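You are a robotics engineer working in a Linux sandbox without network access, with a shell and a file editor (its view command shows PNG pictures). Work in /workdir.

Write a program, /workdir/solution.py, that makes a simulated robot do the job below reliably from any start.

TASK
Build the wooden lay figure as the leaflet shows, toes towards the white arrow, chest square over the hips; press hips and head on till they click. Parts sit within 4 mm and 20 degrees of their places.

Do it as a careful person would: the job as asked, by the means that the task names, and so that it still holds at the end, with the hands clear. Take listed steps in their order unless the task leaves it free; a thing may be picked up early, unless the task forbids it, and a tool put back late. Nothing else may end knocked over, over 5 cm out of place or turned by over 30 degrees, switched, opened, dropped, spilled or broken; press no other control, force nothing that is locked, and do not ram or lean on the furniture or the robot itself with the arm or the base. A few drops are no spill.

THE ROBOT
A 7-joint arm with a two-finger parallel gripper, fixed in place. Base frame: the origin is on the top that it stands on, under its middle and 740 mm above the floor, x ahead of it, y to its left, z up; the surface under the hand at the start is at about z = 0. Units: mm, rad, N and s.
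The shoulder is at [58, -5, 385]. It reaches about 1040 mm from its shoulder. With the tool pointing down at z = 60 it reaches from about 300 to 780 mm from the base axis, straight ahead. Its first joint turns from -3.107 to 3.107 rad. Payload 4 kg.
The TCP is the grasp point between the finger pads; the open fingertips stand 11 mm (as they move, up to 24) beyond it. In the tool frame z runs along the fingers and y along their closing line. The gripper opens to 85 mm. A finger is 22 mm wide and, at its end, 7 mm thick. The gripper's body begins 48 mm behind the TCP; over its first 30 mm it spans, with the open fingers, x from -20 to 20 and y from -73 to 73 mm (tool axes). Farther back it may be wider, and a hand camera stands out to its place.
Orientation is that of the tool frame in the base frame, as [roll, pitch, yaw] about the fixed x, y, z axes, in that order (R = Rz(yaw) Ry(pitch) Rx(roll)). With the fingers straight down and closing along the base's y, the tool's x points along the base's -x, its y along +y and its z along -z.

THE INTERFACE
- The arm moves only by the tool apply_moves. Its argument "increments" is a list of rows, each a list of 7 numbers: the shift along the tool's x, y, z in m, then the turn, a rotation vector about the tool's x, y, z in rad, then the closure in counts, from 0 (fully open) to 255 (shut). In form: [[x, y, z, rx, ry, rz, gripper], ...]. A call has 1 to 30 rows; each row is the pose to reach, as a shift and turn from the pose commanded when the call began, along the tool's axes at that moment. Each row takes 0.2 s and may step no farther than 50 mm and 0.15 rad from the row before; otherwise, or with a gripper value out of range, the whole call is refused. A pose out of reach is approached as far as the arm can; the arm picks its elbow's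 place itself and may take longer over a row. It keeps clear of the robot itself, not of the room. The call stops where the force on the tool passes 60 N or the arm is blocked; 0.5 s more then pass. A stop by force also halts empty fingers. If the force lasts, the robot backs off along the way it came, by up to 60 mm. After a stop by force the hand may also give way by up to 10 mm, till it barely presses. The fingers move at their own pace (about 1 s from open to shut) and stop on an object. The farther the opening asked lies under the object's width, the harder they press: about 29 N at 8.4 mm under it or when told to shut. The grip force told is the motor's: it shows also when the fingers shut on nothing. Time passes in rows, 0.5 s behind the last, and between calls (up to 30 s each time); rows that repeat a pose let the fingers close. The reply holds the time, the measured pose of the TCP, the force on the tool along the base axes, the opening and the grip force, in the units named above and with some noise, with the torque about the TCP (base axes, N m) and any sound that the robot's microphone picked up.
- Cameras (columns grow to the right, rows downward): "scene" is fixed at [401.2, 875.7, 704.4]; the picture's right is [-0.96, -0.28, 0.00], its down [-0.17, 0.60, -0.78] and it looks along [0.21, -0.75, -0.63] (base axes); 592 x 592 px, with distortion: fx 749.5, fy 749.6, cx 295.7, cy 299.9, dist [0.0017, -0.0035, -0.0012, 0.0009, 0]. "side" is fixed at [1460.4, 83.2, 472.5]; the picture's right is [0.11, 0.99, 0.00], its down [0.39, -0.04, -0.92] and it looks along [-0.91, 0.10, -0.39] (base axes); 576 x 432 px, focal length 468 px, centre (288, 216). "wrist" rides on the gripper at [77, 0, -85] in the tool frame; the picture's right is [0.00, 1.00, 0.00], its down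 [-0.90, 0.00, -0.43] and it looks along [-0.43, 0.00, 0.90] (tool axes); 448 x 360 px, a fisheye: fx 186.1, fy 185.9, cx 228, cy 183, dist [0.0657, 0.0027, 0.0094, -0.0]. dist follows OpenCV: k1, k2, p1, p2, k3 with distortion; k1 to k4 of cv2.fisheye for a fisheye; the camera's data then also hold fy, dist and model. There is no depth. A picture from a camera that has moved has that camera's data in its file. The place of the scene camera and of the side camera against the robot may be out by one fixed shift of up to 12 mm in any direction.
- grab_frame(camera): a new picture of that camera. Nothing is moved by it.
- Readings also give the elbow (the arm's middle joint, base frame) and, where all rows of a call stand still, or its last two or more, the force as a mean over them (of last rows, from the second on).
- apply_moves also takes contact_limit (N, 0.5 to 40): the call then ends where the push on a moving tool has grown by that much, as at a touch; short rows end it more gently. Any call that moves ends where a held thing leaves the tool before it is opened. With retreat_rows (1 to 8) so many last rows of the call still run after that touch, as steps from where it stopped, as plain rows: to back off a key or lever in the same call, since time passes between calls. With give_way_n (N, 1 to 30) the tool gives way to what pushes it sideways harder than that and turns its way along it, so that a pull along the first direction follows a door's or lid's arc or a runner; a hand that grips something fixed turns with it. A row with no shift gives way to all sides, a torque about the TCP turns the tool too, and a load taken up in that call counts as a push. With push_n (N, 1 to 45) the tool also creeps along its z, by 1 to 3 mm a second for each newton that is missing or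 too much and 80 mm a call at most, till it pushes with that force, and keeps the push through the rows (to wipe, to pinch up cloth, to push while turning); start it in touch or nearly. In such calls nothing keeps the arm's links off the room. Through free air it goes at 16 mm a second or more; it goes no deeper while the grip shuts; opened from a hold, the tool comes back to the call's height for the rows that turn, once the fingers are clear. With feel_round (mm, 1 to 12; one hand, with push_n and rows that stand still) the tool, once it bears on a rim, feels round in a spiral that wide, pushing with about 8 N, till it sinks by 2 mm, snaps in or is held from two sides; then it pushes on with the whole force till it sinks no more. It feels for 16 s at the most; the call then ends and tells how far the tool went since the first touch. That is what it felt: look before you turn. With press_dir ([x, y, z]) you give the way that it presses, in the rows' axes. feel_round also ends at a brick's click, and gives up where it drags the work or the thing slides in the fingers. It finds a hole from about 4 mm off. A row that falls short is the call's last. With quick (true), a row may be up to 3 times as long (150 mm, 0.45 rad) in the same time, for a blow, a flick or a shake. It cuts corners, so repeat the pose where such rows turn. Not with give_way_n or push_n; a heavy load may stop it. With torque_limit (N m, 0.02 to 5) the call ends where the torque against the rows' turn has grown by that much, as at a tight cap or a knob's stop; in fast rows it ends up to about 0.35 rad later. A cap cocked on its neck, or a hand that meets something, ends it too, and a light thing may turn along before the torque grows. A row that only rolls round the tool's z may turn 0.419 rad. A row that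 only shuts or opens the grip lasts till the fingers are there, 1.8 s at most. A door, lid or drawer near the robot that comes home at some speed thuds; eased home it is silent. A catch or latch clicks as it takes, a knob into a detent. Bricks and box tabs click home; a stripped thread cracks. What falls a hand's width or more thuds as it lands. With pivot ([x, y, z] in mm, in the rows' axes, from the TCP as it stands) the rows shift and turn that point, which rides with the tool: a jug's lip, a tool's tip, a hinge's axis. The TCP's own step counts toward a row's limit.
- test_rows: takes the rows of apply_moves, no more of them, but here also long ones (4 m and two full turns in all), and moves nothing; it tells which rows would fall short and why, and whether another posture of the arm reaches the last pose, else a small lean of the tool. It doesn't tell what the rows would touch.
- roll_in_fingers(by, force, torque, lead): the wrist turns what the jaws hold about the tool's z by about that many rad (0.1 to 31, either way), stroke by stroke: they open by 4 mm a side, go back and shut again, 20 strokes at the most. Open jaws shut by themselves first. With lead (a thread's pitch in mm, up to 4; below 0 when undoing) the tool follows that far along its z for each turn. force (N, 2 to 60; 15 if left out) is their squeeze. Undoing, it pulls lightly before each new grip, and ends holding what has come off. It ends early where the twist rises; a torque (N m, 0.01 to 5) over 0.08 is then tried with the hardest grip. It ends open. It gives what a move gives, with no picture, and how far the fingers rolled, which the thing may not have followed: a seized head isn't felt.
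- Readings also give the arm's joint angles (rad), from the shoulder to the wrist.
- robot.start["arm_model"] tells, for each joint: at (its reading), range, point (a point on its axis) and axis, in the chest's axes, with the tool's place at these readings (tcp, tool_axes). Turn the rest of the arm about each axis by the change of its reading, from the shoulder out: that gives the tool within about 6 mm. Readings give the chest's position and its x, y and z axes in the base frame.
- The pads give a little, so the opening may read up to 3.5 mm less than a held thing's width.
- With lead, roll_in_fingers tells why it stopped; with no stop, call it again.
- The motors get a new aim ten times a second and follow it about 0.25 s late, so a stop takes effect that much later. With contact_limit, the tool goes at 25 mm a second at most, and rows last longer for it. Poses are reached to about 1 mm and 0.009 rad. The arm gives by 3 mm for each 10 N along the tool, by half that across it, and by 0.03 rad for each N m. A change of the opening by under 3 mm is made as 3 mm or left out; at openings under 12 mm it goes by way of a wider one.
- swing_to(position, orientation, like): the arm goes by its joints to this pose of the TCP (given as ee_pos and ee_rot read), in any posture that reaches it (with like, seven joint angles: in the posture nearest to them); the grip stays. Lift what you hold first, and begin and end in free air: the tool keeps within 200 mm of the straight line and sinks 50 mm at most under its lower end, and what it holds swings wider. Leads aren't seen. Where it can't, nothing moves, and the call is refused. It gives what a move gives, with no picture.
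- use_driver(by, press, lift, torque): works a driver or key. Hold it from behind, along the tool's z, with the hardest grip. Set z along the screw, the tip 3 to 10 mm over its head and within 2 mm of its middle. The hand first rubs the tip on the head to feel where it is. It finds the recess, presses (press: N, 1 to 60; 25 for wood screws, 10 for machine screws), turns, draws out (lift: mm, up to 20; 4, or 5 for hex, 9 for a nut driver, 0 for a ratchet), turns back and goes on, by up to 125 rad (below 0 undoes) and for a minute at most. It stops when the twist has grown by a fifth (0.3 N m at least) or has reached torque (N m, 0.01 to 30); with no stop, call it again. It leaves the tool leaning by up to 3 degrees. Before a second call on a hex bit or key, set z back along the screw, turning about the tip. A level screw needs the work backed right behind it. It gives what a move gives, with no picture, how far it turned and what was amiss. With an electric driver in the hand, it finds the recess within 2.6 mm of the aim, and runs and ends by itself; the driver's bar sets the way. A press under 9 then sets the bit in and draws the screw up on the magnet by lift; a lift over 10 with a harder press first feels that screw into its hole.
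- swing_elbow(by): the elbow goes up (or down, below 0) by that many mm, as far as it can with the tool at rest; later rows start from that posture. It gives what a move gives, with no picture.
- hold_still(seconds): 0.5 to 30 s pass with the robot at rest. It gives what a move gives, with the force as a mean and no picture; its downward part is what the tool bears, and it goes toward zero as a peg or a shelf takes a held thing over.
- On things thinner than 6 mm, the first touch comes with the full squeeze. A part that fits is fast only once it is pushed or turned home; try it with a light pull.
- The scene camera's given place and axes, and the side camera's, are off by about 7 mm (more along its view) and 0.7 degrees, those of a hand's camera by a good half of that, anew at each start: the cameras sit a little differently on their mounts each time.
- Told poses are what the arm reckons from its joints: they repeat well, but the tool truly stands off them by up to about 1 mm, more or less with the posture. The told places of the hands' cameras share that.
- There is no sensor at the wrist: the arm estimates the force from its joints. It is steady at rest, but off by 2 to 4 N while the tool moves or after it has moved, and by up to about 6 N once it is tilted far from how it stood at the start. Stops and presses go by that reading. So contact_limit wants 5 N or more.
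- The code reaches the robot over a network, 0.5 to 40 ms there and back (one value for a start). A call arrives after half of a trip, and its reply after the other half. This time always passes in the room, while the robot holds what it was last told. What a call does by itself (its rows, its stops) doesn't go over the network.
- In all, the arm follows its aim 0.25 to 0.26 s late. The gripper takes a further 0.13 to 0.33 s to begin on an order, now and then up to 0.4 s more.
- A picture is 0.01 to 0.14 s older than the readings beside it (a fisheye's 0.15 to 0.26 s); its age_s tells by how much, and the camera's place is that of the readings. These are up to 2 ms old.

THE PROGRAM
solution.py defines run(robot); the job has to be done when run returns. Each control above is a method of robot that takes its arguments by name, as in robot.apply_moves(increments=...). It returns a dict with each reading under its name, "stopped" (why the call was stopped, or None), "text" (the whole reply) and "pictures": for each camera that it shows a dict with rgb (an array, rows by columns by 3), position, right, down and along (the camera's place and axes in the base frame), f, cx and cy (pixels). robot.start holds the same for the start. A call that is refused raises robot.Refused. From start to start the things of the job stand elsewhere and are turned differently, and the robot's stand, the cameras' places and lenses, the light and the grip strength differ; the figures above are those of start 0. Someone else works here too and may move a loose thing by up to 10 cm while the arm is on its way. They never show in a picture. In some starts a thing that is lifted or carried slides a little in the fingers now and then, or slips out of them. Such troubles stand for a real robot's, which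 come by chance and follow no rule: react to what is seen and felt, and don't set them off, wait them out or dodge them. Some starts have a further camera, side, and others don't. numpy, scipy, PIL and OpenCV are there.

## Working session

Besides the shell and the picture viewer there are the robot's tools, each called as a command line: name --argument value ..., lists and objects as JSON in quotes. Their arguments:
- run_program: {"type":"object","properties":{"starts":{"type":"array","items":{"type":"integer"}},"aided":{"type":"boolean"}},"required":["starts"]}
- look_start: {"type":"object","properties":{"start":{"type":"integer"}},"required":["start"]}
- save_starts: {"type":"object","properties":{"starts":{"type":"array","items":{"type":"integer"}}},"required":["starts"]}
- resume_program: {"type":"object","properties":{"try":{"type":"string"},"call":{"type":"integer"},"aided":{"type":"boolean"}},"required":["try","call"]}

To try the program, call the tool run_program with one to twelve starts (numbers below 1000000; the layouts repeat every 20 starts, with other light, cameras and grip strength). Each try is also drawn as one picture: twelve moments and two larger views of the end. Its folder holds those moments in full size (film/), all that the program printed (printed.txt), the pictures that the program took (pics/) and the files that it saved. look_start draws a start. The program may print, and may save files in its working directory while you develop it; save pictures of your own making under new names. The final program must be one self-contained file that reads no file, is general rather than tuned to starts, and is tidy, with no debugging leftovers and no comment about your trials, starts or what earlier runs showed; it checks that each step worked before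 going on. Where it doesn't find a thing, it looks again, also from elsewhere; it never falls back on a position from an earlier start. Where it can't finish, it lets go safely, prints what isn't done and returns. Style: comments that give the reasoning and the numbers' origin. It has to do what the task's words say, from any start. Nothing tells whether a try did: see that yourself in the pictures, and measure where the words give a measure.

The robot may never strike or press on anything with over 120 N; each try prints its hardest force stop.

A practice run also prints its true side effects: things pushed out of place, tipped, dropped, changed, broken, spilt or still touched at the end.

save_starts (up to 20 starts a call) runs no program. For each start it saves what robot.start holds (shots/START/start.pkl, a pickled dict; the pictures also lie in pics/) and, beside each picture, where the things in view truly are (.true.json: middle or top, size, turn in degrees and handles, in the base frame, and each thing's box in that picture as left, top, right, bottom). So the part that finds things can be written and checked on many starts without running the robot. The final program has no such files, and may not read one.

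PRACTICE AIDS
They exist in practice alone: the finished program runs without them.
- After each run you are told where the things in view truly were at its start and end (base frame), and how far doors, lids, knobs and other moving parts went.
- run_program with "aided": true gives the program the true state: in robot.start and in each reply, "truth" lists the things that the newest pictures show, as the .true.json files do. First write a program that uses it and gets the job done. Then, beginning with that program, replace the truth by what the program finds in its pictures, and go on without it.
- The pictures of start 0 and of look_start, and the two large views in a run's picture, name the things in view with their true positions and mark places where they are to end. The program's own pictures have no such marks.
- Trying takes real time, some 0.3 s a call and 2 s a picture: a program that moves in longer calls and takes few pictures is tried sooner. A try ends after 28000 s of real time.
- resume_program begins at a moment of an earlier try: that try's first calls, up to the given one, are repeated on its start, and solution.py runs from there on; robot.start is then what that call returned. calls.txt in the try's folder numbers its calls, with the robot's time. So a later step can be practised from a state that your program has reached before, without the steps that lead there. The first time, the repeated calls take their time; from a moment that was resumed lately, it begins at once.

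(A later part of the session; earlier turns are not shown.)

```bash
cd /workdir; cat src/f_room.py src/g_drive.py src/h_find.py
```

```text
# --------------------------------------------------------------------------
# Keeping clear, and moving
# --------------------------------------------------------------------------

CUBE = grid([0, 1], [0, 1], [0, 1])


class Room:
    """What stands on the table, as clouds of points, and how far the robot is from it."""

    def __init__(self, kinematics):
        self.kin = kinematics
        # The robot's own mounting plate and mast.
        self.clouds = {"robot": np.vstack([box_points([-105, -175, 0], [115, 210, 105], 20),
                                           box_points([-95, 135, 105], [-45, 185, 900], 25)])}
        self.board = self.stand = None

    def ground(self, points, rim=0.0):
        """Height of the table, the board or the stand's disc under the points; rim widens the board."""
        points = np.asarray(points, float)
        if self.board is None:
            return np.full(points.shape[:-1], BOARD_TOP)
        local = apply(inv(self.board.pose), points)[..., :2]
        height = np.where((np.abs(local) < BOARD_HALF + rim).all(-1), BOARD_TOP, 0.0)
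        return np.where(np.linalg.norm(points[..., :2] - self.stand.pose[:2, 3], axis=-1) < DISC_RADIUS, DISC_TOP, height)

    def points(self, skip=()):
        return np.vstack([cloud for name, cloud in self.clouds.items() if name not in skip])

    def note(self, *bodies):
        for body in bodies:
            self.clouds[body] = body.cloud()

    @staticmethod
    def around(points, spots):
        """The points that a hand working at one of the spots could meet; far ones are thinned out."""
        distance = cKDTree(spots).query(points)[0]
        return np.vstack([points[distance < 70], thin(points[(distance >= 70) & (distance < 290)], 5.0)])

    @staticmethod
    def gap(poses, boxes, points, enough=20.0, too_close=-np.inf):
        """Least distance (up to enough) of boxes that ride with the poses from the points."""
        least = enough
        low, high = boxes[:, 0].min(0) - enough, boxes[:, 1].max(0) + enough
        for T in np.reshape(poses, (-1, 4, 4)):
            local = (points - T[:3, 3]) @ T[:3, :3]
            local = local[((local > low) & (local < high)).all(1)]
            if len(local):
                least = min(least, box_gap(local, boxes).min())
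            if least < too_close:
                break
        return least

    def floor_gaps(self, poses, boxes):
        """For each pose, the least height of the boxes' corners over the board or the table."""
        corners = (boxes[:, None, 0] + CUBE * (boxes[:, None, 1] - boxes[:, None, 0])).reshape(-1, 3)
        poses = np.reshape(poses, (-1, 4, 4))
        corners = corners @ poses[:, :3, :3].transpose(0, 2, 1) + poses[:, None, :3, 3]
        return (corners[..., 2] - self.ground(corners, 1.0)).min(1)

    def floor_gap(self, poses, boxes):
        return self.floor_gaps(poses, boxes).min()

    def arm_gap(self, q, points):
        """Least distance of the links, taken as 100 mm thick, from the points and the table."""
        T, joints, _ = self.kin.forward(q)
        chain = np.concatenate([joints[:, [3, 5]], (T[:, :3, 3] - 175 * T[:, :3, 2])[:, None]], 1)
        spots = np.concatenate([chain[:, i] + s * (chain[:, i + 1] - chain[:, i])
                                for i in (0, 1) for s in np.linspace(0, 1, 8)])
        tall = points[points[:, 2] > spots[:, 2].min() - 100]
        return min(cKDTree(tall).query(spots)[0].min() if len(tall) else 100, spots[:, 2].min() - BOARD_TOP) - 50


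def closure_for(width):
    """The closure in counts that gives this opening: 0 is 85 mm, 255 is shut."""
    return int(np.clip(round((85.1 - width) / 0.332), 0, 255))


class Driver:
    """Moves the arm clear of what the room holds, works the fingers and takes pictures."""

    CLEAR = 10.0  # mm kept round the hand and its load on the way between places

    def __init__(self, robot):
        self.robot, self.reading = robot, robot.start
        self.kin = Kinematics(robot.start)
        self.room = Room(self.kin)
        self.mountings = {camera: Mounting() for camera in ("wrist", "scene", "side")}
        self.closure, self.random = 0, np.random.default_rng(0)
        self.load = np.zeros((0, 2, 3))  # boxes round the held part, in the tool frame
        self.aim, self.drift = self.told, np.eye(4)

    @property
    def joints(self):
        return np.array(self.reading["joint angles"], float)

    @property
    def width(self):
        return float(self.reading["gripper_width"])

    @property
    def told(self):
        return frame(Rotation.from_euler("xyz", self.reading["ee_rot"]).as_matrix(), self.reading["ee_pos"])

    @property
    def tool(self):
        """The tool's pose. The camera's told place is the finer reading, so the last picture trims it."""
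        return self.told @ self.drift

    def boxes(self):
        return np.concatenate([hand_boxes(self.width), self.load])

    def rest(self, seconds=0.5):
        self.reading = self.robot.hold_still(seconds=seconds)

    def look(self, camera="wrist"):
        """A picture, after a rest that is longer than a picture's age."""
        self.rest()
        picture = self.robot.grab_frame(camera=camera)["pictures"][camera]
        if camera != "wrist":
            return View(picture, self.mountings[camera])
        view = View(picture, self.mountings[camera], self.width)
        self.drift = inv(self.told) @ view.tool
        return view

    def grip(self, width):
        self.closure = closure_for(width)
        self.move(np.zeros((1, 6)))

    def move(self, rows, **options):
        """Run rows of (shift in mm, turn); tells whether something stopped them."""
        self.reading = self.robot.apply_moves(
            increments=[[*map(float, row[:3] / 1000), *map(float, row[3:]), self.closure] for row in rows], **options)
        stopped = self.reading["stopped"] is not None
        self.aim = self.aim @ frame(turn(rows[-1][3:])[:3, :3], rows[-1][:3])
        # Rows count from the commanded pose, which the arm follows in steps of 1 mm and 0.009 rad.
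        # Keeping track of it saves adding that error twice; after a stop it is no longer known.
        miss = inv(self.aim) @ self.told
        if stopped or "push_n" in options or np.linalg.norm(miss[:3, 3]) > 2.5 or np.linalg.norm(rotvec(miss)) > 0.025:
            self.aim = self.told
        return stopped

    def glide(self, goal, step=30.0, **options):
        """A straight move with rows of at most step mm; tells whether something stopped it."""
        way = inv(self.aim @ self.drift) @ goal
        way = np.concatenate([way[:3, 3], rotvec(way)])
        count = int(np.clip(np.ceil(max(np.linalg.norm(way[:3]) / step, np.linalg.norm(way[3:]) / 0.12)), 1, 30))
        return self.move(np.outer(np.arange(1, count + 1) / count, way), **options)

    def track(self, q, poses):
        """The postures that follow the poses from q on, or None where the arm can't."""
        postures = []
        for goal in poses:
            found, arrived = self.kin.solve(goal, q)
            if not arrived[0] or np.abs(found[0] - q).max() > 1.0:
                return None
            q = found[0]
            postures.append(q)
        return np.array(postures)

    def free(self, a, b, points, margin):
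        """Whether the swing from posture a to b is clear."""
        ends = self.kin.forward([a, (a + b) / 2, b])[0]
        way = np.linalg.norm(np.diff(ends[:, :3, 3], axis=0), axis=1).sum()
        q = np.linspace(a, b, int(max(way / 12, np.abs(a - b).max() / 0.08)) + 2)
        poses, boxes = self.kin.forward(q)[0], self.boxes()
        return (self.room.floor_gap(poses, boxes) > margin and self.room.arm_gap(q, points) > margin
                and self.room.gap(poses, boxes, points, margin + 1, margin) > margin)

    def route(self, goal):
        """Postures to swing through to reach the posture goal: straight, or over what is in the way."""
        points, ends = self.room.points(), np.array([self.joints, goal])
        poses = self.kin.forward(ends)[0]
        # An end that is itself close to something sets the margin for the leg that touches it.
        margins = [min(self.CLEAR, 0.7 * min(self.room.gap(T, self.boxes(), points), self.room.floor_gap(T, self.boxes())))
                   for T in poses]
        if margins[1] < 1.0:
            return None
        if min(margins) > 0.6 * self.CLEAR and self.free(*ends, points, min(margins)):
            return [goal]
        for height in sorted({*(poses[:, 2, 3].max() + 40, poses[:, 2, 3].min() + 60), 200, 290, 380, 470}):
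            legs = [self.climb(q, T, height, points, margin) for q, T, margin in zip(ends, poses, margins)]
            if all(legs) and self.free(legs[0][-1], legs[1][-1], points, min(self.CLEAR, 1.4 * max(margins))):
                return legs[0][1:] + legs[1][::-1]
        return None

    def climb(self, q, T, height, points, margin):
        """A clear way from posture q up to a TCP height: straight up, or drawn in towards the robot."""
        rise = height - T[2, 3]
        if rise < 5:
            return [q]
        inward = -unit(T[:3, 3] * [1, 1, 0])
        for way in (Z, Z + 0.6 * inward, Z - 0.5 * T[:3, 2], Z - 0.6 * inward):
            top = self.track(q, [shift(way / way[2] * rise * s) @ T for s in (0.33, 0.67, 1)])
            if top is not None and self.free(q, top[-1], points, margin):
                return [q, top[-1]]
        return None

    def swing(self, route):
        """Swing through the postures, in steps short enough for the robot's limits on a swing's path."""
        for goal in route:
            begin = self.joints
            if np.abs(goal - begin).max() < 0.004:
                continue
            for count in range(int(np.ceil(np.abs(goal - begin).max() / 1.3)), 30):
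                q = np.linspace(begin, goal, 2 * count + 1)
                spots = self.kin.forward(q)[0][:, :3, 3]
                bow = spots[1::2] - (spots[:-1:2] + spots[2::2]) / 2
                if np.linalg.norm(bow, axis=1).max() < 100 and bow[:, 2].min() > -30:
                    break
            for posture in q[2::2]:
                self.swing_to(posture)

    def swing_to(self, posture):
        """One swing; where the robot refuses it, the same way in halves."""
        T = self.kin.forward(posture)[0][0]
        try:
            self.reading = self.robot.swing_to(position=T[:3, 3].tolist(), like=posture.tolist(),
                                               orientation=Rotation.from_matrix(T[:3, :3]).as_euler("xyz").tolist())
        except self.robot.Refused as refusal:
            if np.abs(posture - self.joints).max() < 0.15:
                raise Trouble(f"the robot refused a swing ({refusal})") from None
            self.swing_to((self.joints + posture) / 2)
            self.swing_to(posture)
        self.aim = T
        if self.reading["stopped"] or np.linalg.norm(self.tool[:3, 3] - T[:3, 3]) > 10:
            self.aim = self.told
            raise Trouble(f"a swing ended early ({self.reading['stopped']})")

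    def effort(self, q):
        """What speaks against postures: the way there, and their strain."""
        return 0.3 * np.abs(q - self.joints) @ [1.5, 1.5, 0.7, 1, 0.6, 0.8, 0.4] + self.kin.strain(q)

    def go_to_any(self, choices, tries=12):
        """Swing to the best of the (cost, tool pose) choices that is clear and in reach; tells if one was."""
        points, boxes, found = self.room.points(), self.boxes(), []
        for cost, T in sorted(choices, key=lambda choice: choice[0]):
            if len(found) >= tries or (found and cost > min(found)[0]):
                break
            if self.room.floor_gap(T, boxes) > self.CLEAR and self.room.gap(T, boxes, points) > self.CLEAR:
                q = self.kin.postures(T)
                if len(q):
                    efforts = self.effort(q)
                    found.append((cost + efforts.min(), q[efforts.argmin()].tolist()))
        for _, q in sorted(found):
            route = self.route(np.array(q))
            if route:
                self.swing(route)
                return True
        return False


# --------------------------------------------------------------------------
# Finding things in pictures
# --------------------------------------------------------------------------

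def log_colour(view, blur):
    return np.log(cv2.GaussianBlur(view.rgb.astype(np.float32), (0, 0), blur) + 8)


def on_picture(view, image, points):
    """The image's values where the points show; NaN outside the picture and where the hand is."""
    uv = view.project(points)
    cols, rows = np.moveaxis(np.round(uv).astype(int), -1, 0)
    height, width = image.shape[:2]
    inside = (cols >= 0) & (cols < width) & (rows >= 0) & (rows < height)
    cols, rows = cols * inside, rows * inside
    values = image[rows, cols].astype(np.float32)
    values[~(inside & view.open_field()[rows, cols])] = np.nan
    return values


def find_board(views):
    """The grey board: the rectangle of its size along whose edges the table outside is redder than the inside."""
    cell = 6.0
    size, (long, wide) = 330, np.round(BOARD_HALF / cell).astype(int)
    ticks = (np.arange(size) - size // 2) * cell
    centre = np.array([450.0, 0.0])  # the field covers all that the arm reaches ahead of it
    flat = grid(ticks, ticks).reshape(size, size, 2)
    points = np.dstack([flat + centre, np.full((size, size), BOARD_TOP)])
    maps = [on_picture(view, log_colour(view, 1.0) @ np.float32([1, 0, -1]), points) for view in views]
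    best = (-np.inf, None)
    for yaw in np.arange(0, np.pi, 0.04):
        source = (flat @ turn(Z * yaw)[:2, :2].T / cell + size // 2).astype(np.float32)
        score = 0
        for red in maps:
            red = cv2.remap(red, source[..., 1], source[..., 0], cv2.INTER_NEAREST, borderValue=np.nan)
            for axis, reach, length in ((0, long, wide), (1, wide, long)):
                rise = np.clip(np.nan_to_num(np.roll(red, -2, axis) - np.roll(red, 2, axis)), -0.25, 0.25)
                rise = ndimage.uniform_filter1d(rise, 2 * length, 1 - axis) * np.sqrt(length)
                score = score + np.roll(rise, -reach, axis) - np.roll(rise, reach, axis)
        spot = np.unravel_index(score.argmax(), score.shape)
        if score[spot] > best[0]:
            best = (score[spot], shift([*centre, 0]) @ turn(Z * yaw) @ shift([*flat[spot], 0]))
    return Body("board", best[1])


def find_stand(views, board):
    """The stand: a dark disc on the board, with a white arrow 40 mm from its middle."""
    xs, ys = (np.arange(-half, half, 2.0) for half in BOARD_HALF)
    points = apply(board.pose, grid(xs, ys, [DISC_TOP])).reshape(len(xs), len(ys), 3)
    maps = np.array([on_picture(view, log_colour(view, 0.5)[..., 2], points) for view in views])
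    maps -= np.nanmedian(maps, (1, 2), keepdims=True)
    light = np.nansum(maps, 0) / np.maximum(np.isfinite(maps).sum(0), 1)
    radius = 2 * np.linalg.norm(grid(*[np.arange(-35, 36)] * 2), axis=1).reshape(71, 71)
    disc, ring = radius < 52, (radius > 60) & (radius < 70)
    darker = cv2.filter2D(np.clip(light, -0.7, 0.2), -1, ring / ring.sum() - disc / disc.sum())
    white = ndimage.gaussian_filter(light, 2) - ndimage.median_filter(light, 21)
    yaws = np.arange(0, 2 * np.pi, 0.05)
    scores = np.array([darker + 0.5 * np.roll(white, np.round(20 * heading(yaw + np.pi / 2)[:2]).astype(int), (0, 1))
                       for yaw in yaws])[:, 27:-27, 27:-27]
    k, i, j = np.unravel_index(scores.argmax(), scores.shape)
    return Body("stand", board.pose @ shift([xs[i + 27], ys[j + 27], 0]) @ turn(Z * yaws[k]))


def orient_board(views, board):
    """Turn the board's frame so that the wooden holder stands where its shape has it."""
    def match(pose):
        return fit([Body("holder", pose)], views, reaches=(6, 4, 2), doubt=(5, 0.01))[0]
    board.pose = max(board.pose, board.pose @ turn(Z * np.pi), key=match)


def upright(body, slack=0.001):
    """A hold for fit: the body leans by about slack rad at most."""
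    return np.column_stack([np.eye(6)[3:5], np.cross(body.pose[:3, 2], Z)[:2]]) / slack


def standing(body):
    """A hold for fit: the body is upright, and its origin lies on the table to a third of a mm."""
    return np.vstack([upright(body), 3 * np.append(np.eye(6)[2], -body.pose[2, 3])])


def find_leaflet(views, board):
    """The leaflet behind the board: the leaning sheet whose margin is whiter than what lies round it."""
    rim = np.vstack([grid(np.linspace(-200, 200, 9), [0]), grid([-210, 210], np.linspace(0.05, 0.9, 5)),
                     grid(np.linspace(-200, 200, 5), [1])])
    out = np.column_stack([np.trunc(rim[:, 0] / 210), np.trunc(2 * rim[:, 1] - 1)])
    face = np.array([X, [0, 139, 265]])
    blues = [log_colour(view, 0.8)[..., 2] for view in views]
    best, places = np.array([0, 220, 0]), grid(np.arange(-300, 301, 15), np.arange(-100, 121, 10), np.arange(-0.5, 0.51, 0.05))
    for reach in (14.0, 6.0):
        places = best + places
        score = 0
        cos, sin = np.cos(places[:, 2:]), np.sin(places[:, 2:])
        sides = []
        for side in (-reach, reach):
            x, y, z = ((rim + side * out * [1, 1 / 300]) @ face).T
            sides.append(apply(board.pose, np.stack([places[:, :1] + cos * x - sin * y,
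                                                     places[:, 1:2] + sin * x + cos * y, z + 0 * cos], -1)))
        for view, blue in zip(views, blues):
            step = on_picture(view, blue, sides[0]) - on_picture(view, blue, sides[1])
            score = score + np.clip(np.nan_to_num(step), -0.5, 0.5).sum(1)
        best, places = places[score.argmax()], grid(np.arange(-20, 21, 4), np.arange(-16, 17, 4), np.arange(-0.08, 0.081, 0.016))
    return Body("leaflet", board.pose @ shift([*best[:2], 0]) @ turn(Z * best[2]))
```

```bash
cd /workdir; cat src/i_parts.py src/k_survey.py src/l_figure.py
```

```text
# --------------------------------------------------------------------------
# Finding the parts: carve out where the pictures agree on wood, try shapes in it, fit their outlines
# --------------------------------------------------------------------------

def colour_maps(view, board):
    """Two maps from 0 to 1: how much each pixel looks like wood, and like yellow cloth.

    Wood is told from what it lies on, the board or the table, whose colour there is taken
    from the pixels round about. Shadows only darken, so they count for nothing.
    """
    if view.maps is None:
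        # Plain differences suit bright pictures, and ratios suit shade.
        logs = log_colour(view, 0.7)
        levels = np.exp(logs)
        tones = np.dstack([levels[..., 1], levels[..., 0] - levels[..., 2], logs[..., :1] - logs[..., [2, 1]]])
        on_board, around = (view.silhouette(apply(board.pose, box_points([*-half, 9], [*half, 9], 20)))
                            for half in (BOARD_HALF, BOARD_HALF + [130, 80]))
        inner, outer = (how(np.uint8(on_board), np.ones((5, 5))) > 0 for how in (cv2.erode, cv2.dilate))
        wood = np.ones(on_board.shape, np.float32)
        # With each background go the rises of the four tones at which a pixel is surely wood.
        for own, applies, sure in ((inner, wood > 0, [999, 42, 0.3, 9]), (around & ~outer, ~inner, [52, 55, 0.3, 0.14])):
            own = own & view.open_field()
            back = usual = np.median(tones[own], 0) if own.sum() > 100 else np.zeros(4)
            for slack in (1.5, 1.0, 0.7, 0.7):
                plain = np.float32(own & (np.abs((tones - back) / sure) < slack).all(2))[::4, ::4, None]
                sums = ndimage.gaussian_filter(np.dstack([tones[::4, ::4] * plain, plain]), (6, 6, 0))
                back = cv2.resize((sums[..., :4] + 1e-4 * usual) / (sums[..., 4:] + 1e-4), wood.shape[::-1])
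            wood[applies] = np.minimum(wood, np.clip(((tones - back) / sure).max(2), 0, 1))[applies]
        # Yellow has its green nearer to its red than wood has.
        yellow = np.uint8((logs @ [-1, 2, -1] > 0.36) | (levels @ [-1, 2, -1] > 42))
        yellow = cv2.morphologyEx(yellow, cv2.MORPH_OPEN, np.ones((9, 9)))
        yellow = ndimage.binary_fill_holes(cv2.morphologyEx(yellow, cv2.MORPH_CLOSE, np.ones((15, 15))))
        view.maps = np.dstack([wood * ~yellow, yellow])
    return view.maps


def carve(views, board, points, channel):
    """For each point, how far the pictures agree that wood (0) or cloth (1) shows there; near ones count more."""
    total, weights, count = np.zeros((3, len(points)))
    for view in views:
        value = on_picture(view, colour_maps(view, board)[..., channel], points)
        weight = np.isfinite(value) / np.sum((points - view.eye) ** 2, 1) ** 1.5
        total, weights, count = total + weight * np.nan_to_num(value), weights + weight, count + (weight > 0)
    return np.where(count > 1, total / (weights + 1e-30), 0)


class Volume:
    """Where the pictures agree on wood, in a box (low and high x and y in the board's frame)."""

    CELL = 3.0

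    def __init__(self, views, room, low, high, known):
        self.room, board = room, room.board
        ticks = [np.arange(a, b, self.CELL) for a, b in zip([*low, 0], [*high, 84])]
        self.place = board.pose @ shift([*low, 0])
        points = apply(board.pose, grid(*ticks))
        wood = carve(views, board, points, 0) * (points[:, 2] > room.ground(points) - 1)
        self.points, self.wood = points, wood.reshape([len(t) for t in ticks])
        self.floor = points[::len(ticks[2])].copy()
        self.floor[:, 2] = room.ground(self.floor)
        for body in known:
            self.remove(body)

    def remove(self, body):
        """Take out the wood that this body accounts for."""
        wood = self.wood.reshape(-1)
        near = np.flatnonzero((wood > 0.3) & (np.linalg.norm(self.points - body.middle, axis=1) < body.shape.radius + 5))
        points = self.points[near]
        wood[near[(cKDTree(body.cloud()).query(points)[0] < 3) | body.shape.inside(apply(inv(body.pose), points))]] = 0.3

    def at(self, points, order):
        cells = apply(inv(self.place), points) / self.CELL
        return ndimage.map_coordinates(self.wood, np.moveaxis(cells, -1, 0), order=order, cval=0.3)

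    def agreement(self, shape, poses, order=1):
        """For each pose: how much more wood there is just inside the shape than just outside."""
        inside, outside = (points @ poses[:, :3, :3].transpose(0, 2, 1) + poses[:, None, :3, 3] for points in shape.probes)
        aloft = outside[..., 2] > self.room.ground(outside) + 2
        return (self.at(inside, order) ** 2).mean(1) - 0.6 * (self.at(outside, order) ** 2 * aloft).sum(1) / (aloft.sum(1) + 1)

    def guesses(self, kind, count):
        """The likeliest distinct poses of a kind of part."""
        shape, poses = SHAPES[kind], []
        for rest in rest_poses(kind):
            # The thickest place of the part is tried on every column that shows wood at its height.
            core = apply(rest, shape.core)
            spots = self.floor[self.at(self.floor + core[2] * Z, 1) > 0.62][::2]
            upright = kind in ROUND and abs(rest[2, 2]) > 0.9
            for yaw in np.arange(0, 2 * np.pi, 9 if upright else 6 / shape.radius):
                tried = np.tile(turn(Z * yaw) @ shift(-core * [1, 1, 0]) @ rest, (len(spots), 1, 1))
                tried[:, :3, 3] += spots
                poses.append(tried)
        poses = np.concatenate(poses)
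        scores = np.concatenate([self.agreement(shape, some, 0) for some in np.array_split(poses, len(poses) // 4000 + 1)])
        found = []
        while len(found) < count and len(scores) and scores.max() > 0.15:
            best = poses[scores.argmax()]
            found.append(self.polish(shape, best))
            scores[pose_gap(kind, best, poses) < 0.3 * shape.radius] = 0
        return found

    def polish(self, shape, pose):
        """Climb to the best pose nearby, in all six directions."""
        for size in (3, 3, 3, 3, 2, 2, 2, 1, 1, 1):
            middle = apply(pose, shape.middle)
            steps = size * np.vstack([np.zeros(6), np.eye(6), -np.eye(6)])
            tried = np.array([shift(step[:3]) @ turn(step[3:] / shape.radius, middle) @ pose for step in steps])
            pose = tried[self.agreement(shape, tried).argmax()]
        return pose


def pose_gap(kind, pose, poses):
    """How far the ends of a part lie apart between poses; turns that leave it looking the same don't count."""
    shape = SHAPES[kind]
    ends = shape.middle + shape.half * np.vstack([np.eye(3), -np.eye(3)])[[2, 5] if kind in ROUND else slice(None)]
    gaps = [np.linalg.norm(ends @ poses[..., :3, :3].swapaxes(-1, -2) + poses[..., None, :3, 3] - apply(pose @ twin, ends),
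                           axis=-1).max(-1) for twin in TWINS.get(kind, [np.eye(4)])]
    return np.min(gaps, 0)


def nearest_views(views, point, count):
    seeing = [view for view in views if view.shows(point[None], 12)[0]]
    return sorted(seeing, key=lambda view: np.linalg.norm(view.eye - point))[:count]


def rivals(body):
    """Poses that fill nearly the same room as the body's, and so may be mistaken for it."""
    def over(about):
        return [turn(np.pi * axis, about) for axis in (X, Y)]
    if body.kind == "arm":
        others = [shift(Z * slide) @ end @ turn(Z * roll, 17.3 * X) for slide in (-6, 0, 6) for roll in (0, np.pi)
                  for end in (np.eye(4), turn(np.pi * X, -41 * Z))]
    elif body.kind == "shin":
        others = [turn(Z * roll) for roll in np.arange(1, 6) * np.pi / 3]
    elif body.kind in ("head", "ball"):
        others = [turn(tilt * heading(k * np.pi / 2), body.shape.core[2] * Z) for tilt in (0.35, 0.8) for k in range(4)]
    else:
        others = over(body.shape.core[2] * Z if body.kind == "hips" else body.shape.middle)[:1]
    return [Body(body.kind, body.pose @ other) for other in others]


def best_fit(body, views, others):
    """Fit the body and its rivals to the pictures, and keep the pose that matches best."""
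    before = body.pose
    for _ in range(2):
        tried = [body] + rivals(body)
        matches = [fit([one], views, others, (4, 3, 2, 2), (4, 0.2))[0] for one in tried]
        best = int(np.argmax(np.add(matches, 0.01 * (np.arange(len(tried)) == 0))))
        body.pose, body.match = tried[best].pose, matches[best]
        if best == 0:
            break
    body.pose = nearest_alike(body.kind, body.pose, before)
    return body


def tidy(part):
    """Give a round part the frame that rest_poses would: the ball's z axis up, and a lying one's y axis up."""
    if part.kind == "ball" and part.pose[2, 2] < 0:
        part.pose = part.pose @ TWINS["ball"][1]
    if part.kind in ROUND and abs(part.pose[2, 2]) < 0.99:
        part.pose = axes(Z, part.pose[:3, 2], part.pose[:3, 3])
    return part


def find_parts(views, room, low, high, wanted, known, passes=3):
    """The wanted parts (a list of kinds) that are found in the box; each further pass takes a poorer match."""
    volume, found, wanted = Volume(views, room, low, high, known), [], list(wanted)
    # Small parts fit inside large ones, so the large and the plain cases are taken out first.
    for good, count in ((0.88, 4), (0.75, 8), (0.55, 12))[:passes]:
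        for kind in ("chest", "hips", "shin", "thigh", "head", "arm", "ball"):
            while kind in wanted:
                tried = [Body(kind, pose) for pose in volume.guesses(kind, count)]
                for body in tried:
                    body.match = fit([body], nearest_views(views, body.middle, 5), known + found, (4, 3, 2, 2), (4, 0.2))[0]
                    body.filled = volume.agreement(body.shape, body.pose[None])[0]
                tried = [body for body in tried if body.match > good and body.filled > 0.15]
                if not tried:
                    break
                best = max(tried, key=lambda body: body.match + 0.5 * body.filled)
                found.append(tidy(best_fit(best, nearest_views(views, best.middle, 5), known + found)))
                volume.remove(found[-1])
                wanted.remove(kind)
    return found


def find_cloth(views, board):
    """Points all over the yellow shirts, which are under 70 mm high, and a low rim of 16 mm for the board under them."""
    ticks = np.arange(-680, 681, 8.0), np.arange(-230, 380, 8.0), np.arange(6, 71, 8.0)
    points = apply(board.pose, grid(*ticks))
    cloth = carve(views, board, points, 1).reshape([len(t) for t in ticks]) > 0.7
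    # Cloth lies on the table, so nothing counts that has no cloth under it.
    cloth &= ndimage.binary_opening(cloth[..., :3].any(2), np.ones((3, 3)))[..., None]
    cloth = np.flip(np.logical_or.accumulate(np.flip(cloth, 2), 2), 2)
    cloth[..., 0] = ndimage.binary_dilation(cloth[..., 0], np.ones((5, 5)))
    return points[(cloth & ~ndimage.binary_erosion(cloth)).ravel()]


# --------------------------------------------------------------------------
# Looking the table over
# --------------------------------------------------------------------------

def camera_poses(eye, target, rolls=12, dips=(0.0, 0.25, 0.5)):
    """Tool poses that put the wrist camera at eye and show target, clear of the fingers.

    A dip shows the target that far above the picture's middle. Gives (dip, pose) pairs.
    """
    straight = axes(X if abs(unit(target - eye)[0]) < 0.9 else Y, target - eye, eye)
    return [(dip, straight @ turn(Z * roll) @ turn(-X * dip) @ inv(MOUNT))
            for roll in np.arange(rolls) * 2 * np.pi / rolls for dip in dips]


class Survey:
    """Looks the table over: the board, the stand, what is in the way, and the camera's own mounting."""

    def __init__(self, driver):
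        self.driver, self.room = driver, driver.room
        self.views = []
        self.holder, self.pins = Body("holder", np.eye(4)), Body("pins", np.eye(4))

    def view_from(self, eye, target, prefer=None):
        """Take a picture of target from eye, or from as near to eye as the arm gets."""
        for nearer in (0, 50, 110):
            moved = eye + nearer * (0.3 * Z - unit(eye * [1, 1, 0]))
            choices = [(0.5 * abs(dip - 0.3) + 0.3 * angle(T[:3, 2], -Z) + (prefer(T) if prefer else 0), T)
                       for dip, T in camera_poses(moved, target)]
            if self.driver.go_to_any(choices):
                self.views.append(self.driver.look())
                return self.views[-1]
        return None

    def find_board(self):
        driver, room = self.driver, self.room
        # Till the leaflet is found, nothing below its height of 265 mm counts as free.
        room.clouds["unseen"] = grid(span(150, 1000, 15), span(-600, 900, 15), [268])
        driver.glide(shift(Z * max(0, 335 - driver.tool[2, 3])) @ driver.tool)
        self.views.append(driver.look())
        self.scene = driver.look("scene")
        board = find_board([self.scene, *self.views])
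        for x in (-130, 130):
            self.view_from(apply(board.pose, [x, 0, 430]), apply(board.pose, [x / 2, 0, 0]))
        board = find_board([self.scene, *self.views])
        wrist = driver.mountings["wrist"]
        fit([board], self.views, reaches=(8, 6, 4, 3), hold=standing, mounting=wrist)
        orient_board(self.views, board)
        self.stand = find_stand(self.views[1:], board)
        fit([self.stand, board], self.views, reaches=(4, 3, 2), hold=standing, mounting=wrist)
        self.board = room.board = board
        room.stand = self.stand
        self.leaflet = find_leaflet([self.scene, *self.views], board)
        del room.clouds["unseen"]
        # Till the parts and the cloth are found, nothing below their height counts as free.
        room.clouds["unseen"] = apply(board.pose, grid(span(-650, 650, 15), span(-250, 350, 15), [115]))
        self.note_fixtures()

    def note_fixtures(self):
        self.holder.pose = self.pins.pose = self.board.pose
        self.room.note(self.holder, self.pins, self.stand, self.leaflet)
        rim = box_points([*-BOARD_HALF, BOARD_TOP], [*BOARD_HALF, BOARD_TOP], 3)
        self.room.clouds["rim"] = apply(self.board.pose, rim[np.isclose(np.abs(rim[:, :2]), BOARD_HALF).any(1)])

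    def calibrate(self):
        """See the stand from four sides, the hand rolled and tilted differently each time."""
        middle, wrist = apply(self.stand.pose, 60 * Z), self.driver.mountings["wrist"]
        for k in range(4):
            side = self.stand.pose[:3, :3] @ heading(np.pi / 4 + k * np.pi / 2)
            self.view_from(middle + 120 * side + 180 * Z, middle, lambda T: 1.5 * angle(T[:3, 0], side))
        fit([self.stand, self.board], self.views, hold=standing, mounting=wrist)

    def around(self, spot):
        """Pictures of a spot and 150 mm round it, from four sides."""
        views = [self.view_from(spot * [1, 1, 0] + 90 * heading(k * np.pi / 2) + 250 * Z, spot) for k in range(4)]
        return [view for view in views if view]

    def overview(self, length=350, back=105, front=-125):
        """Pictures from 285 mm up, in two rows along the board, by default to 30 mm past its ends."""
        spots = [(x, y) for y, way in ((back, -1), (front, 1)) for x in way * span(-length, length, 175)]
        views = [self.view_from(apply(self.board.pose, [x, y, 285]), apply(self.board.pose, [0.85 * x, 0.6 * y, 0]))
                 for x, y in spots]
        return [view for view in views if view]

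    def first_look(self):
        """Find all that stands on the table but the parts; gives the pictures in which to look for those."""
        self.find_board()
        far = len(self.views)
        self.calibrate()
        self.overview()
        fit([self.stand, self.board], self.views, reaches=(3, 2, 2), hold=standing, mounting=self.driver.mountings["wrist"])
        self.note_fixtures()
        self.room.clouds["cloth"] = find_cloth(self.views[far:], self.board)
        del self.room.clouds["unseen"]
        return self.views[far:]


# --------------------------------------------------------------------------
# The figure
# --------------------------------------------------------------------------

class Seat(Place):
    """A place in the figure, given in the frame of the part whose rod or hole makes it.

    twist is how far a part may be turned in it: by as much as moves the far side of what it
    carries by 2 mm, half of what the task allows.
    """

    def __init__(self, figure, kind, carrier, local, depth, drop, twist=np.pi):
        self.figure, self.kind, self.carrier, self.local = figure, kind, carrier, local
        self.depth, self.drop, self.twist = depth, drop, twist
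        self.part, self.to_press, self.mended = None, kind in ("hips", "head"), 0

    @property
    def pose(self):
        """Upright and right under the rod's tip or the hole's mouth, for the carrier may lean a little."""
        rise = Z * (self.depth + mouth(self.kind)[2])
        entry = self.figure.body(self.carrier).pose @ self.local @ shift(rise)
        return shift(-rise) @ axes(entry[:3, 1], Z, entry[:3, 3])

    @property
    def poses(self):
        return self.pose @ np.array(alike(self.kind))

    def miss(self):
        """How far the part lies aside and too high (mm), and how far it is turned (rad)."""
        off = inv(self.pose) @ nearest_alike(self.kind, self.part.pose, self.pose)
        return np.linalg.norm(off[:2, 3]), off[2, 3], abs(rotvec(off)[2])

    def sits_well(self):
        _, high, twist = self.miss()
        return (high < 2.5 or self.to_press) and twist < self.twist


def mouth(kind):
    """The point of a part that goes in first: the tip of an arm's pin, or the lower end of a bore."""
    return -22 * Z if kind == "arm" else 0 * Z


class Figure:
    """The stand, and the seats in the order of the leaflet with what sits in them."""

    def __init__(self, stand):
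        self.stand = stand
        legs = [X * x for x in (-LEG_X, LEG_X)]
        # Heights add up the parts' lengths; a depth is what then is left of the rod (or the pin's length).
        self.seats = [Seat(self, *row) for row in (
            *[("shin", "stand", shift(leg + DISC_TOP * Z), 125, 4, 0.18) for leg in legs],
            *[("thigh", "stand", shift(leg + 87 * Z), 63, 4) for leg in legs],
            ("hips", "stand", shift(143 * Z), 7, 0),
            ("ball", "hips", shift(28 * Z), 74, 8),
            ("chest", "hips", shift(44 * Z), 58, 4, 0.06),
            *[("arm", "chest", turn(Z * yaw) @ shift([SHOULDER_X, 0, 50]), 22, 12, 0.13) for yaw in (0, np.pi)],
            ("head", "hips", shift(94 * Z), 8, 0))]

    @property
    def bodies(self):
        return [self.stand] + [seat.part for seat in self.seats if seat.part]

    def body(self, kind):
        return next(body for body in self.bodies if body.kind == kind)

    def follow(self, views, others):
        """Fit the figure as a whole to the pictures, since the stand is loose; tells whether it was found."""
        group = Group(self.bodies)
        before = group.pose
        for reaches, doubt in (((4, 3, 2, 2), (1.5, 0.01)), ((12, 8, 5, 3, 2, 2), (8, 0.1))):
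            match = fit([group], views, others, reaches, doubt, upright)[0]
            note(" follow", len(views), match, group.seen, *gap6(before, group.pose))
            if match > 0.65 or group.seen < 60:
                return True
            group.pose = before
        return False

    def refine(self, part, views, others):
        """Fit one seated part by itself: it has 0.6 mm of play on its rod, and may have turned on it."""
        before = part.pose
        match = fit([part], views, others, (4, 3, 2, 2), (0.7, 0.1), threaded(before))[0]
        if match < 0.65 or part.seen < 80:
            part.pose = before
        part.pose = nearest_alike(part.kind, part.pose, before)
        note("  refine", part.kind, match, part.seen, *gap6(before, part.pose))

    def look_for(self, seat, high, views, others):
        """The part that was let go this high over a seat, which may have turned or hung up there; or None."""
        def tried(high, twist):
            part = Body(seat.kind, seat.pose @ shift(Z * high) @ turn(Z * twist))
            part.match = fit([part], views, others, (5, 3, 2, 2), (1.0, 0.1), threaded(part.pose))[0]
            return part

        best = tried(0, 0)
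        if best.match < 0.85 or high > 2.5:
            twists = [0] if seat.twist == np.pi or best.match > 0.85 else [0, -0.4, 0.4, -0.9, 0.9]
            ways = [tried(*way) for way in grid(np.linspace(0, high, int(high / 3) + 1), twists)]
            note("  ways", np.array([w.match for w in ways]))
            best = max(ways, key=lambda part: (part.match - 0.005 * part.pose[2, 3] + 0.005 * seat.pose[2, 3]) * min(part.seen, 100))
        note(" seated", seat.kind, len(views), best.match, best.seen, *gap6(seat.pose, nearest_alike(seat.kind, best.pose, seat.pose)))
        return best if best.match > 0.6 else None


def threaded(pose):
    """A hold for fit: the part stays upright at this pose's height, which pictures from above tell badly."""
    return lambda body: np.vstack([upright(body, 0.005), 10 * np.append(np.eye(6)[2], pose[2, 3] - body.pose[2, 3])])
```

```bash
cd /workdir; cat src/j_plan.py
```

```text
# --------------------------------------------------------------------------
# Choosing a grasp that serves both for taking a part up and for setting it down
# --------------------------------------------------------------------------

ALL_ROUND = [heading(yaw) for yaw in np.arange(24) * np.pi / 12]


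def level_pinches(kind):
    """The pinches with a level closing line that a lying part offers: its two outermost points face each other."""
    hull, lying = SHAPES[kind].hull, rest_poses(kind)[0]
    for closing in np.array(ALL_ROUND) @ lying[:3, :3]:
        a, b = hull[np.argmax(hull @ closing)], hull[np.argmin(hull @ closing)]
        if angle(a - b, closing) < 0.3:  # well inside the friction cone of rubber on wood
            yield (a + b) / 2, [closing], (a - b) @ closing, 0.6


# Where a part can be pinched: (middle between the pads, closing lines, width, cost).
PINCHES = {
    "shin": [(41 * Z, ALL_ROUND, 18.2, 0), (31 * Z, [Z, -Z], 62.0, 0.6)],
    "thigh": [(41 * Z, ALL_ROUND, 22.0, 0), (28 * Z, [Z, -Z], 56.0, 0.6)],
    "hips": [(9 * Z, [X, -X], 52.2, 0), (9 * Z, [Y, -Y], 31.4, 0),
             ([14, 0, 14], [Z, -Z], 28.0, 0.6), ([-14, 0, 14], [Z, -Z], 28.0, 0.6)],
    "ball": [(8 * Z, ALL_ROUND, 26.0, 0), (8 * Z, [Z, -Z], 16.0, 0.3)],
    "chest": [(40 * Z, [Y, -Y], 34.6, 0), (40 * Z, [X, -X], 56.8, 0.5), (25 * Z, [Z, -Z], 50.0, 0.6)],
    "arm": [([8.5, 0, 4], [X, -X], 28.0, 0), ([5, 0, 5.7], [Y, -Y], 11.4, 0),
            ([17.3, 0, -52], [X, -X], 12.4, 0.3), ([17.3, 0, -30], [X, -X], 12.8, 0.3)],
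    "head": [(27 * Z, ALL_ROUND, 28.2, 0), *level_pinches("head")],
}
# Where on the pad the pinch lies: (back from the tip, off the pad's middle, cost). Near an edge it holds worse.
PADS = [(depth, side, deep + 0.05 * abs(side)) for depth, deep in ((11, 0), (7.5, 0.15), (5, 0.45), (3.5, 0.9))
        for side in (0, -3.5, 3.5, -7, 7)]
BACK_OFF = 45.0  # mm behind a grasp from which the hand comes in along its fingers
HOVER = 40.0     # mm over a part's way in at which the swings begin and end
LET_GO = 7.0     # mm by which the fingers open to let go
SQUEEZE = 9.0    # mm under a part's width at which they press their hardest


class Place:
    """Where a part is to go: the poses that will do, and how far it slides down into them.

    drop is how far above its seat the part may be let go, where the fingers have no room lower down.
    """

    def __init__(self, poses, depth=0.0, drop=0.0):
        self.poses, self.depth, self.drop = poses, depth, drop


@dataclass
class Pick:
    """How to take a part: the tool's pose in the part's frame, and the posture at BACK_OFF behind it."""
    cost: float
    grasp: np.ndarray
    width: float
    opening: float
    posture: np.ndarray


@dataclass
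class Put:
    """How to set a part down: which of the place's poses it gets, and the posture at HOVER over its way in."""
    cost: float
    place: Place
    index: int
    drop: float
    posture: np.ndarray


@dataclass
class Plan:
    cost: float
    part: Body
    lift: float
    pick: Pick
    put: Put


@functools.lru_cache(maxsize=None)
def grasp_table(kind):
    """Tool poses in the part's frame, with their widths and costs: a row for each way in, a column for each pad."""
    pinches = [(axes(closing, np.cross(closing, Z if abs(closing[2]) < 1 else X), middle) @ turn(Y * lean), width, cost)
               for middle, closings, width, cost in PINCHES[kind]
               for closing in closings for lean in np.arange(48) * np.pi / 24]
    poses = np.array([[pose @ shift([side, 0, depth - finger_tip(width)]) for depth, side, _ in PADS]
                      for pose, width, _ in pinches])
    widths, costs = np.array([pinch[1:] for pinch in pinches]).T
    return poses, widths, costs[:, None] + np.array(PADS)[:, 2]


def swept(width):
    """The room that the hand takes while it comes in or backs off along its fingers."""
    return hand_boxes(width) - [[0, 0, BACK_OFF], [0, 0, 0]]


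def tight(gap):
    """The cost of passing something at this distance; 1.5 mm is what pictures and arm may be off together."""
    return np.where(gap > 1.5, 3 / np.clip(gap, 1.5, 6) - 0.5, np.inf)


class Planner:
    """Searches for the grasps that bring a part to one of some places; it keeps what it has worked out.

    After a failure, unrest adds a random cost to each way in, so that the next try is a different one.
    """

    def __init__(self, driver, part, places, unrest=0.0):
        self.driver, self.room, self.kin, self.part, self.unrest = driver, driver.room, driver.kin, part, unrest
        self.grasps, self.widths, costs = grasp_table(part.kind)
        self.costs = costs + unrest * driver.random.random((len(costs), 1))
        self.goals = [(place, index) for place in places for index in range(len(place.poses))]
        self.poses = np.concatenate([place.poses for place in places])
        self.onward = self.rough_cost(self.poses @ self.grasps[:, None, 0])
        self.own, self.points = thin(part.shape.points, 3.0), self.room.points([part])
        self.near = self.room.around(self.points, self.poses[:, :3, 3])
        self.known = {}

    def rough_cost(self, tools):
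        """A quick rating of tool poses: upright is best; infinite where the arm or the table plainly rules them out."""
        reach = np.linalg.norm(tools[..., :3, 3] - self.kin.wrist * tools[..., :3, 2] - self.kin.points[1], axis=-1)
        stretch = reach / (self.kin.upper + self.kin.fore)
        up = tools[..., 2, :]
        cost = 0.35 * np.arccos(np.clip(-up[..., 2], -1, 1)) ** 2 + 2 * np.abs(up[..., 1]) + 8 * np.maximum(stretch - 0.9, 0)
        lowest = np.minimum(up @ [-60, 0, -64, 1], up @ [100, 0, -80, 1])  # the corners of the hand's box and camera
        possible = (stretch > 0.3) & (stretch < 0.985) & (up[..., 2] < 0.05) & (np.abs(up[..., 1]) < 0.45) & (lowest > 0)
        return np.where(possible, cost, np.inf)

    def floor_cost(self, tools, width):
        return 0.4 * tight(self.room.floor_gaps(tools, hand_boxes(width)) + 0.4)

    def posture_for(self, way):
        """(cost, posture): the easiest posture from which the arm can follow this way of tool poses."""
        postures = self.kin.postures(way[0])
        for q in postures[np.argsort(self.driver.effort(postures) + 2 * self.kin.strain(postures))][:4]:
            followed = self.driver.track(q, way)
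            if followed is not None and self.room.arm_gap(followed, self.points) > 12:
                return self.kin.strain(followed).max(), q
        return np.inf, None

    def room_to_take(self, pose, grasp, width, lift, near):
        """(cost, opening) for coming in over the part at this pose and lifting it."""
        best, tool = (np.inf, None), pose @ grasp
        for spare in (6.0, 4.0, 2.5):
            boxes = swept(width + 2 * spare)
            if best[0] > tight(spare + 1):
                gap = min(self.room.gap(grasp, boxes, self.own, 6) + 1, self.room.gap(tool, boxes, near, 6),
                          3 * self.room.floor_gap(tool, boxes))
                best = min(best, (tight(gap), width + 2 * spare), key=lambda choice: choice[0])
        rising = [shift(Z * height) @ tool for height in span(0, lift, 10)]
        return best if best[1] and self.room.gap(rising, hand_boxes(width), near, 2, 1.5) > 1.5 else (np.inf, None)

    def room_to_put(self, tool, width, place):
        """(cost, drop) for bringing the part down to its place and letting go of it."""
        best, boxes = (np.inf, None), swept(width + LET_GO)
        for drop in np.arange(0, place.drop + 0.1, 2.0):
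            raised = shift(Z * drop) @ tool
            if best[0] > 0.08 * drop:
                cost = 0.08 * drop + tight(self.room.gap(raised, boxes, self.near, 6)) + self.floor_cost(raised, width)[0]
                above = [shift(Z * height) @ tool for height in span(drop, place.depth + HOVER, 10)]
                if cost < best[0] and self.room.gap(above, hand_boxes(width), self.near, 2, 1.5) > 1.5:
                    best = (cost, drop)
        return best

    def once(self, method, tool, *more):
        """The method's answer for a tool pose, worked out once: turned parts give the same poses many times over."""
        key = (method.__name__, np.round(tool + 1e-4, 2).tobytes())
            self.known[key] = method(tool, *more)

    def blocked(self, tool, width, near):
        """Whether something is in the hand's way, wherever on the pads the pinch lies."""
        return self.room.gap(tool, swept(width + 5) + [[7, 0, 0], [-7, 0, -7.5]], near, 2) < 1.5

    def posture_to_put(self, tool, place, drop):
        high, low = (shift(Z * height) @ tool for height in (place.depth + HOVER, drop))
        return self.posture_for([high, low, low @ shift(-BACK_OFF * Z)])

    def open_goals(self, way):
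        """The likeliest goals for a way in."""
        if way not in self.known:
            goals = [j for j in np.argsort(self.onward[way])[:12] if np.isfinite(self.onward[way, j])]
            tools = [shift(Z * self.goals[j][0].drop) @ self.poses[j] @ self.grasps[way, 0] for j in goals]
            self.known[way] = [j for j, tool in zip(goals, tools)
                               if not self.once(self.blocked, tool, self.widths[way], self.near)]
        return self.known[way]

    def put(self, grasp, width, budget=np.inf, goals=None):
        """The cheapest way under budget to set the part down from this grasp, or None.

        Goals that turn out to be beyond the arm are struck from the list.
        """
        best, tools = None, self.poses @ grasp
        rough = self.rough_cost(tools)
        goals = list(np.argsort(rough)) if goals is None else goals
        for j in goals[:]:
            place, index = self.goals[j]
            room, drop = self.once(self.room_to_put, tools[j], width, place) if rough[j] < budget else (np.inf, None)
            if rough[j] + room < budget:
                strain, posture = self.once(self.posture_to_put, tools[j], place, drop)
                if posture is None:
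                    goals.remove(j)
                elif rough[j] + room + strain < budget:
                    best = Put(rough[j] + room + strain, place, index, drop, posture)
                    budget = best.cost - 0.05
        return best

    def direct(self, pose, lift=HOVER, budget=np.inf, patience=400):
        """The cheapest way found under budget to bring the part from this pose to a place in one grasp, or None."""
        # First the ways in that the arm reaches at both ends; then the pads that stay off the table.
        first = self.costs + self.rough_cost(pose @ self.grasps[:, 0])[:, None]
        second = self.onward.min(1)
        first[first.min(1) + second >= budget] = np.inf
        for i in np.flatnonzero(np.isfinite(first[:, 0])):
            first[i] += self.floor_cost(pose @ self.grasps[i], self.widths[i])
        # Pads of one way in tend to fail together, so its later pads wait till other ways were tried.
        bound = first + second[:, None]
        order = np.argsort(bound + 0.12 * np.argsort(np.argsort(first, 1), 1), None)
        near = self.room.around(self.points, apply(pose, [self.part.shape.middle]))
        best, shut = None, {}
        for i, pad in zip(*np.unravel_index(order[np.isfinite(bound.flat[order])], bound.shape)):
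            if bound[i, pad] >= budget:
                continue
            grasp, width, tool = self.grasps[i, pad], self.widths[i], pose @ self.grasps[i, pad]
            if i not in shut:
                shut[i] = self.blocked(pose @ self.grasps[i, 0], width, near)
            if shut[i] or not self.open_goals(i):
                continue
            patience -= 1
            if patience < 0:
                break
            room, opening = self.room_to_take(pose, grasp, width, lift, near)
            put = self.put(grasp, width, budget - first[i, pad] - room, self.open_goals(i)) if opening else None
            if put:
                strain, posture = self.posture_for([tool @ shift(-BACK_OFF * Z), tool, shift(Z * lift) @ tool])
                pick, shut[i] = Pick(first[i, pad] + room + strain, grasp, width, opening, posture), posture is None
                if pick.cost + put.cost < budget:
                    best = Plan(pick.cost + put.cost, self.part, lift, pick, put)
                    budget, patience = best.cost - 0.05, min(patience, 60)
        return best

    def holds_good(self, plan):
        """Whether the hand still has room for the plan's grasp, now that things have been seen from close by."""
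        near = self.room.around(self.points, [self.part.middle])
        room, opening = self.room_to_take(self.part.pose, plan.pick.grasp, plan.pick.width, plan.lift, near)
        plan.pick.opening = opening or plan.pick.opening
        return room < plan.pick.cost + 0.7

    def parking(self):
        """Poses in which the part can rest on the board, at the roomiest spots within easy reach."""
        spots = apply(self.room.board.pose, grid(span(-270, 270, 20), span(-85, 85, 20), [BOARD_TOP]))
        free = cKDTree(self.room.points([self.part, "rim"])[:, :2]).query(spots[:, :2])[0] - self.part.shape.radius
        worth = np.where(free > 10, np.minimum(free, 70) - 0.2 * np.abs(np.linalg.norm(spots, axis=1) - 540), -np.inf)
        # The ball would roll off its side, and nothing is better off upside down.
        rests = [rest for rest in rest_poses(self.part.kind) if rest[2, 2] > (0.9 if self.part.kind == "ball" else -0.9)]
        poses = []
        for _ in range(4):
            if worth.max() > -np.inf:
                spot = spots[worth.argmax()]
                worth[np.linalg.norm(spots - spot, axis=1) < 90] = -np.inf
                poses += [shift(spot) @ turn(Z * yaw) @ rest @ twin for yaw in np.arange(12) * np.pi / 6 for rest in rests
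                          for twin in TWINS.get(self.part.kind, [np.eye(4)])]
        return np.array(poses).reshape(-1, 4, 4)

    def detour(self, lift=HOVER, budget=np.inf, patience=24):
        """The first leg of the cheapest way found that sets the part down on the board for a new grasp, or None."""
        poses = self.parking()
        there = self.costs[:, :1] + self.rough_cost(poses @ self.grasps[:, None, 0])
        first = (self.rough_cost(self.part.pose @ self.grasps[:, 0])[:, None] + there).min(0)
        bound = first + (there + self.onward.min(1)[:, None]).min(0)
        best, order = None, bound.copy()
        for _ in range(patience):
            if not np.isfinite(order).any():
                break
            k = order.argmin()
            # Poses like one that was tried tend to fare alike, so they wait their turn.
            order += 0.3 * (np.sum(poses[:, :3, :3] * poses[k, :3, :3], (1, 2)) > 2.6) + 0.1 * (poses[:, 2, :3] @ poses[k, 2, :3] > 0.9)
            order[k] = np.inf
            second = self.direct(poses[k], budget=budget - first[k], patience=120)
            if second:
                leg = Planner(self.driver, self.part, [Place([poses[k]])], self.unrest)
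                plan = leg.direct(self.part.pose, lift, budget - second.cost, 200)
                if plan:
                    plan.cost += second.cost
                    best, budget = plan, plan.cost - 0.25
        return best
```

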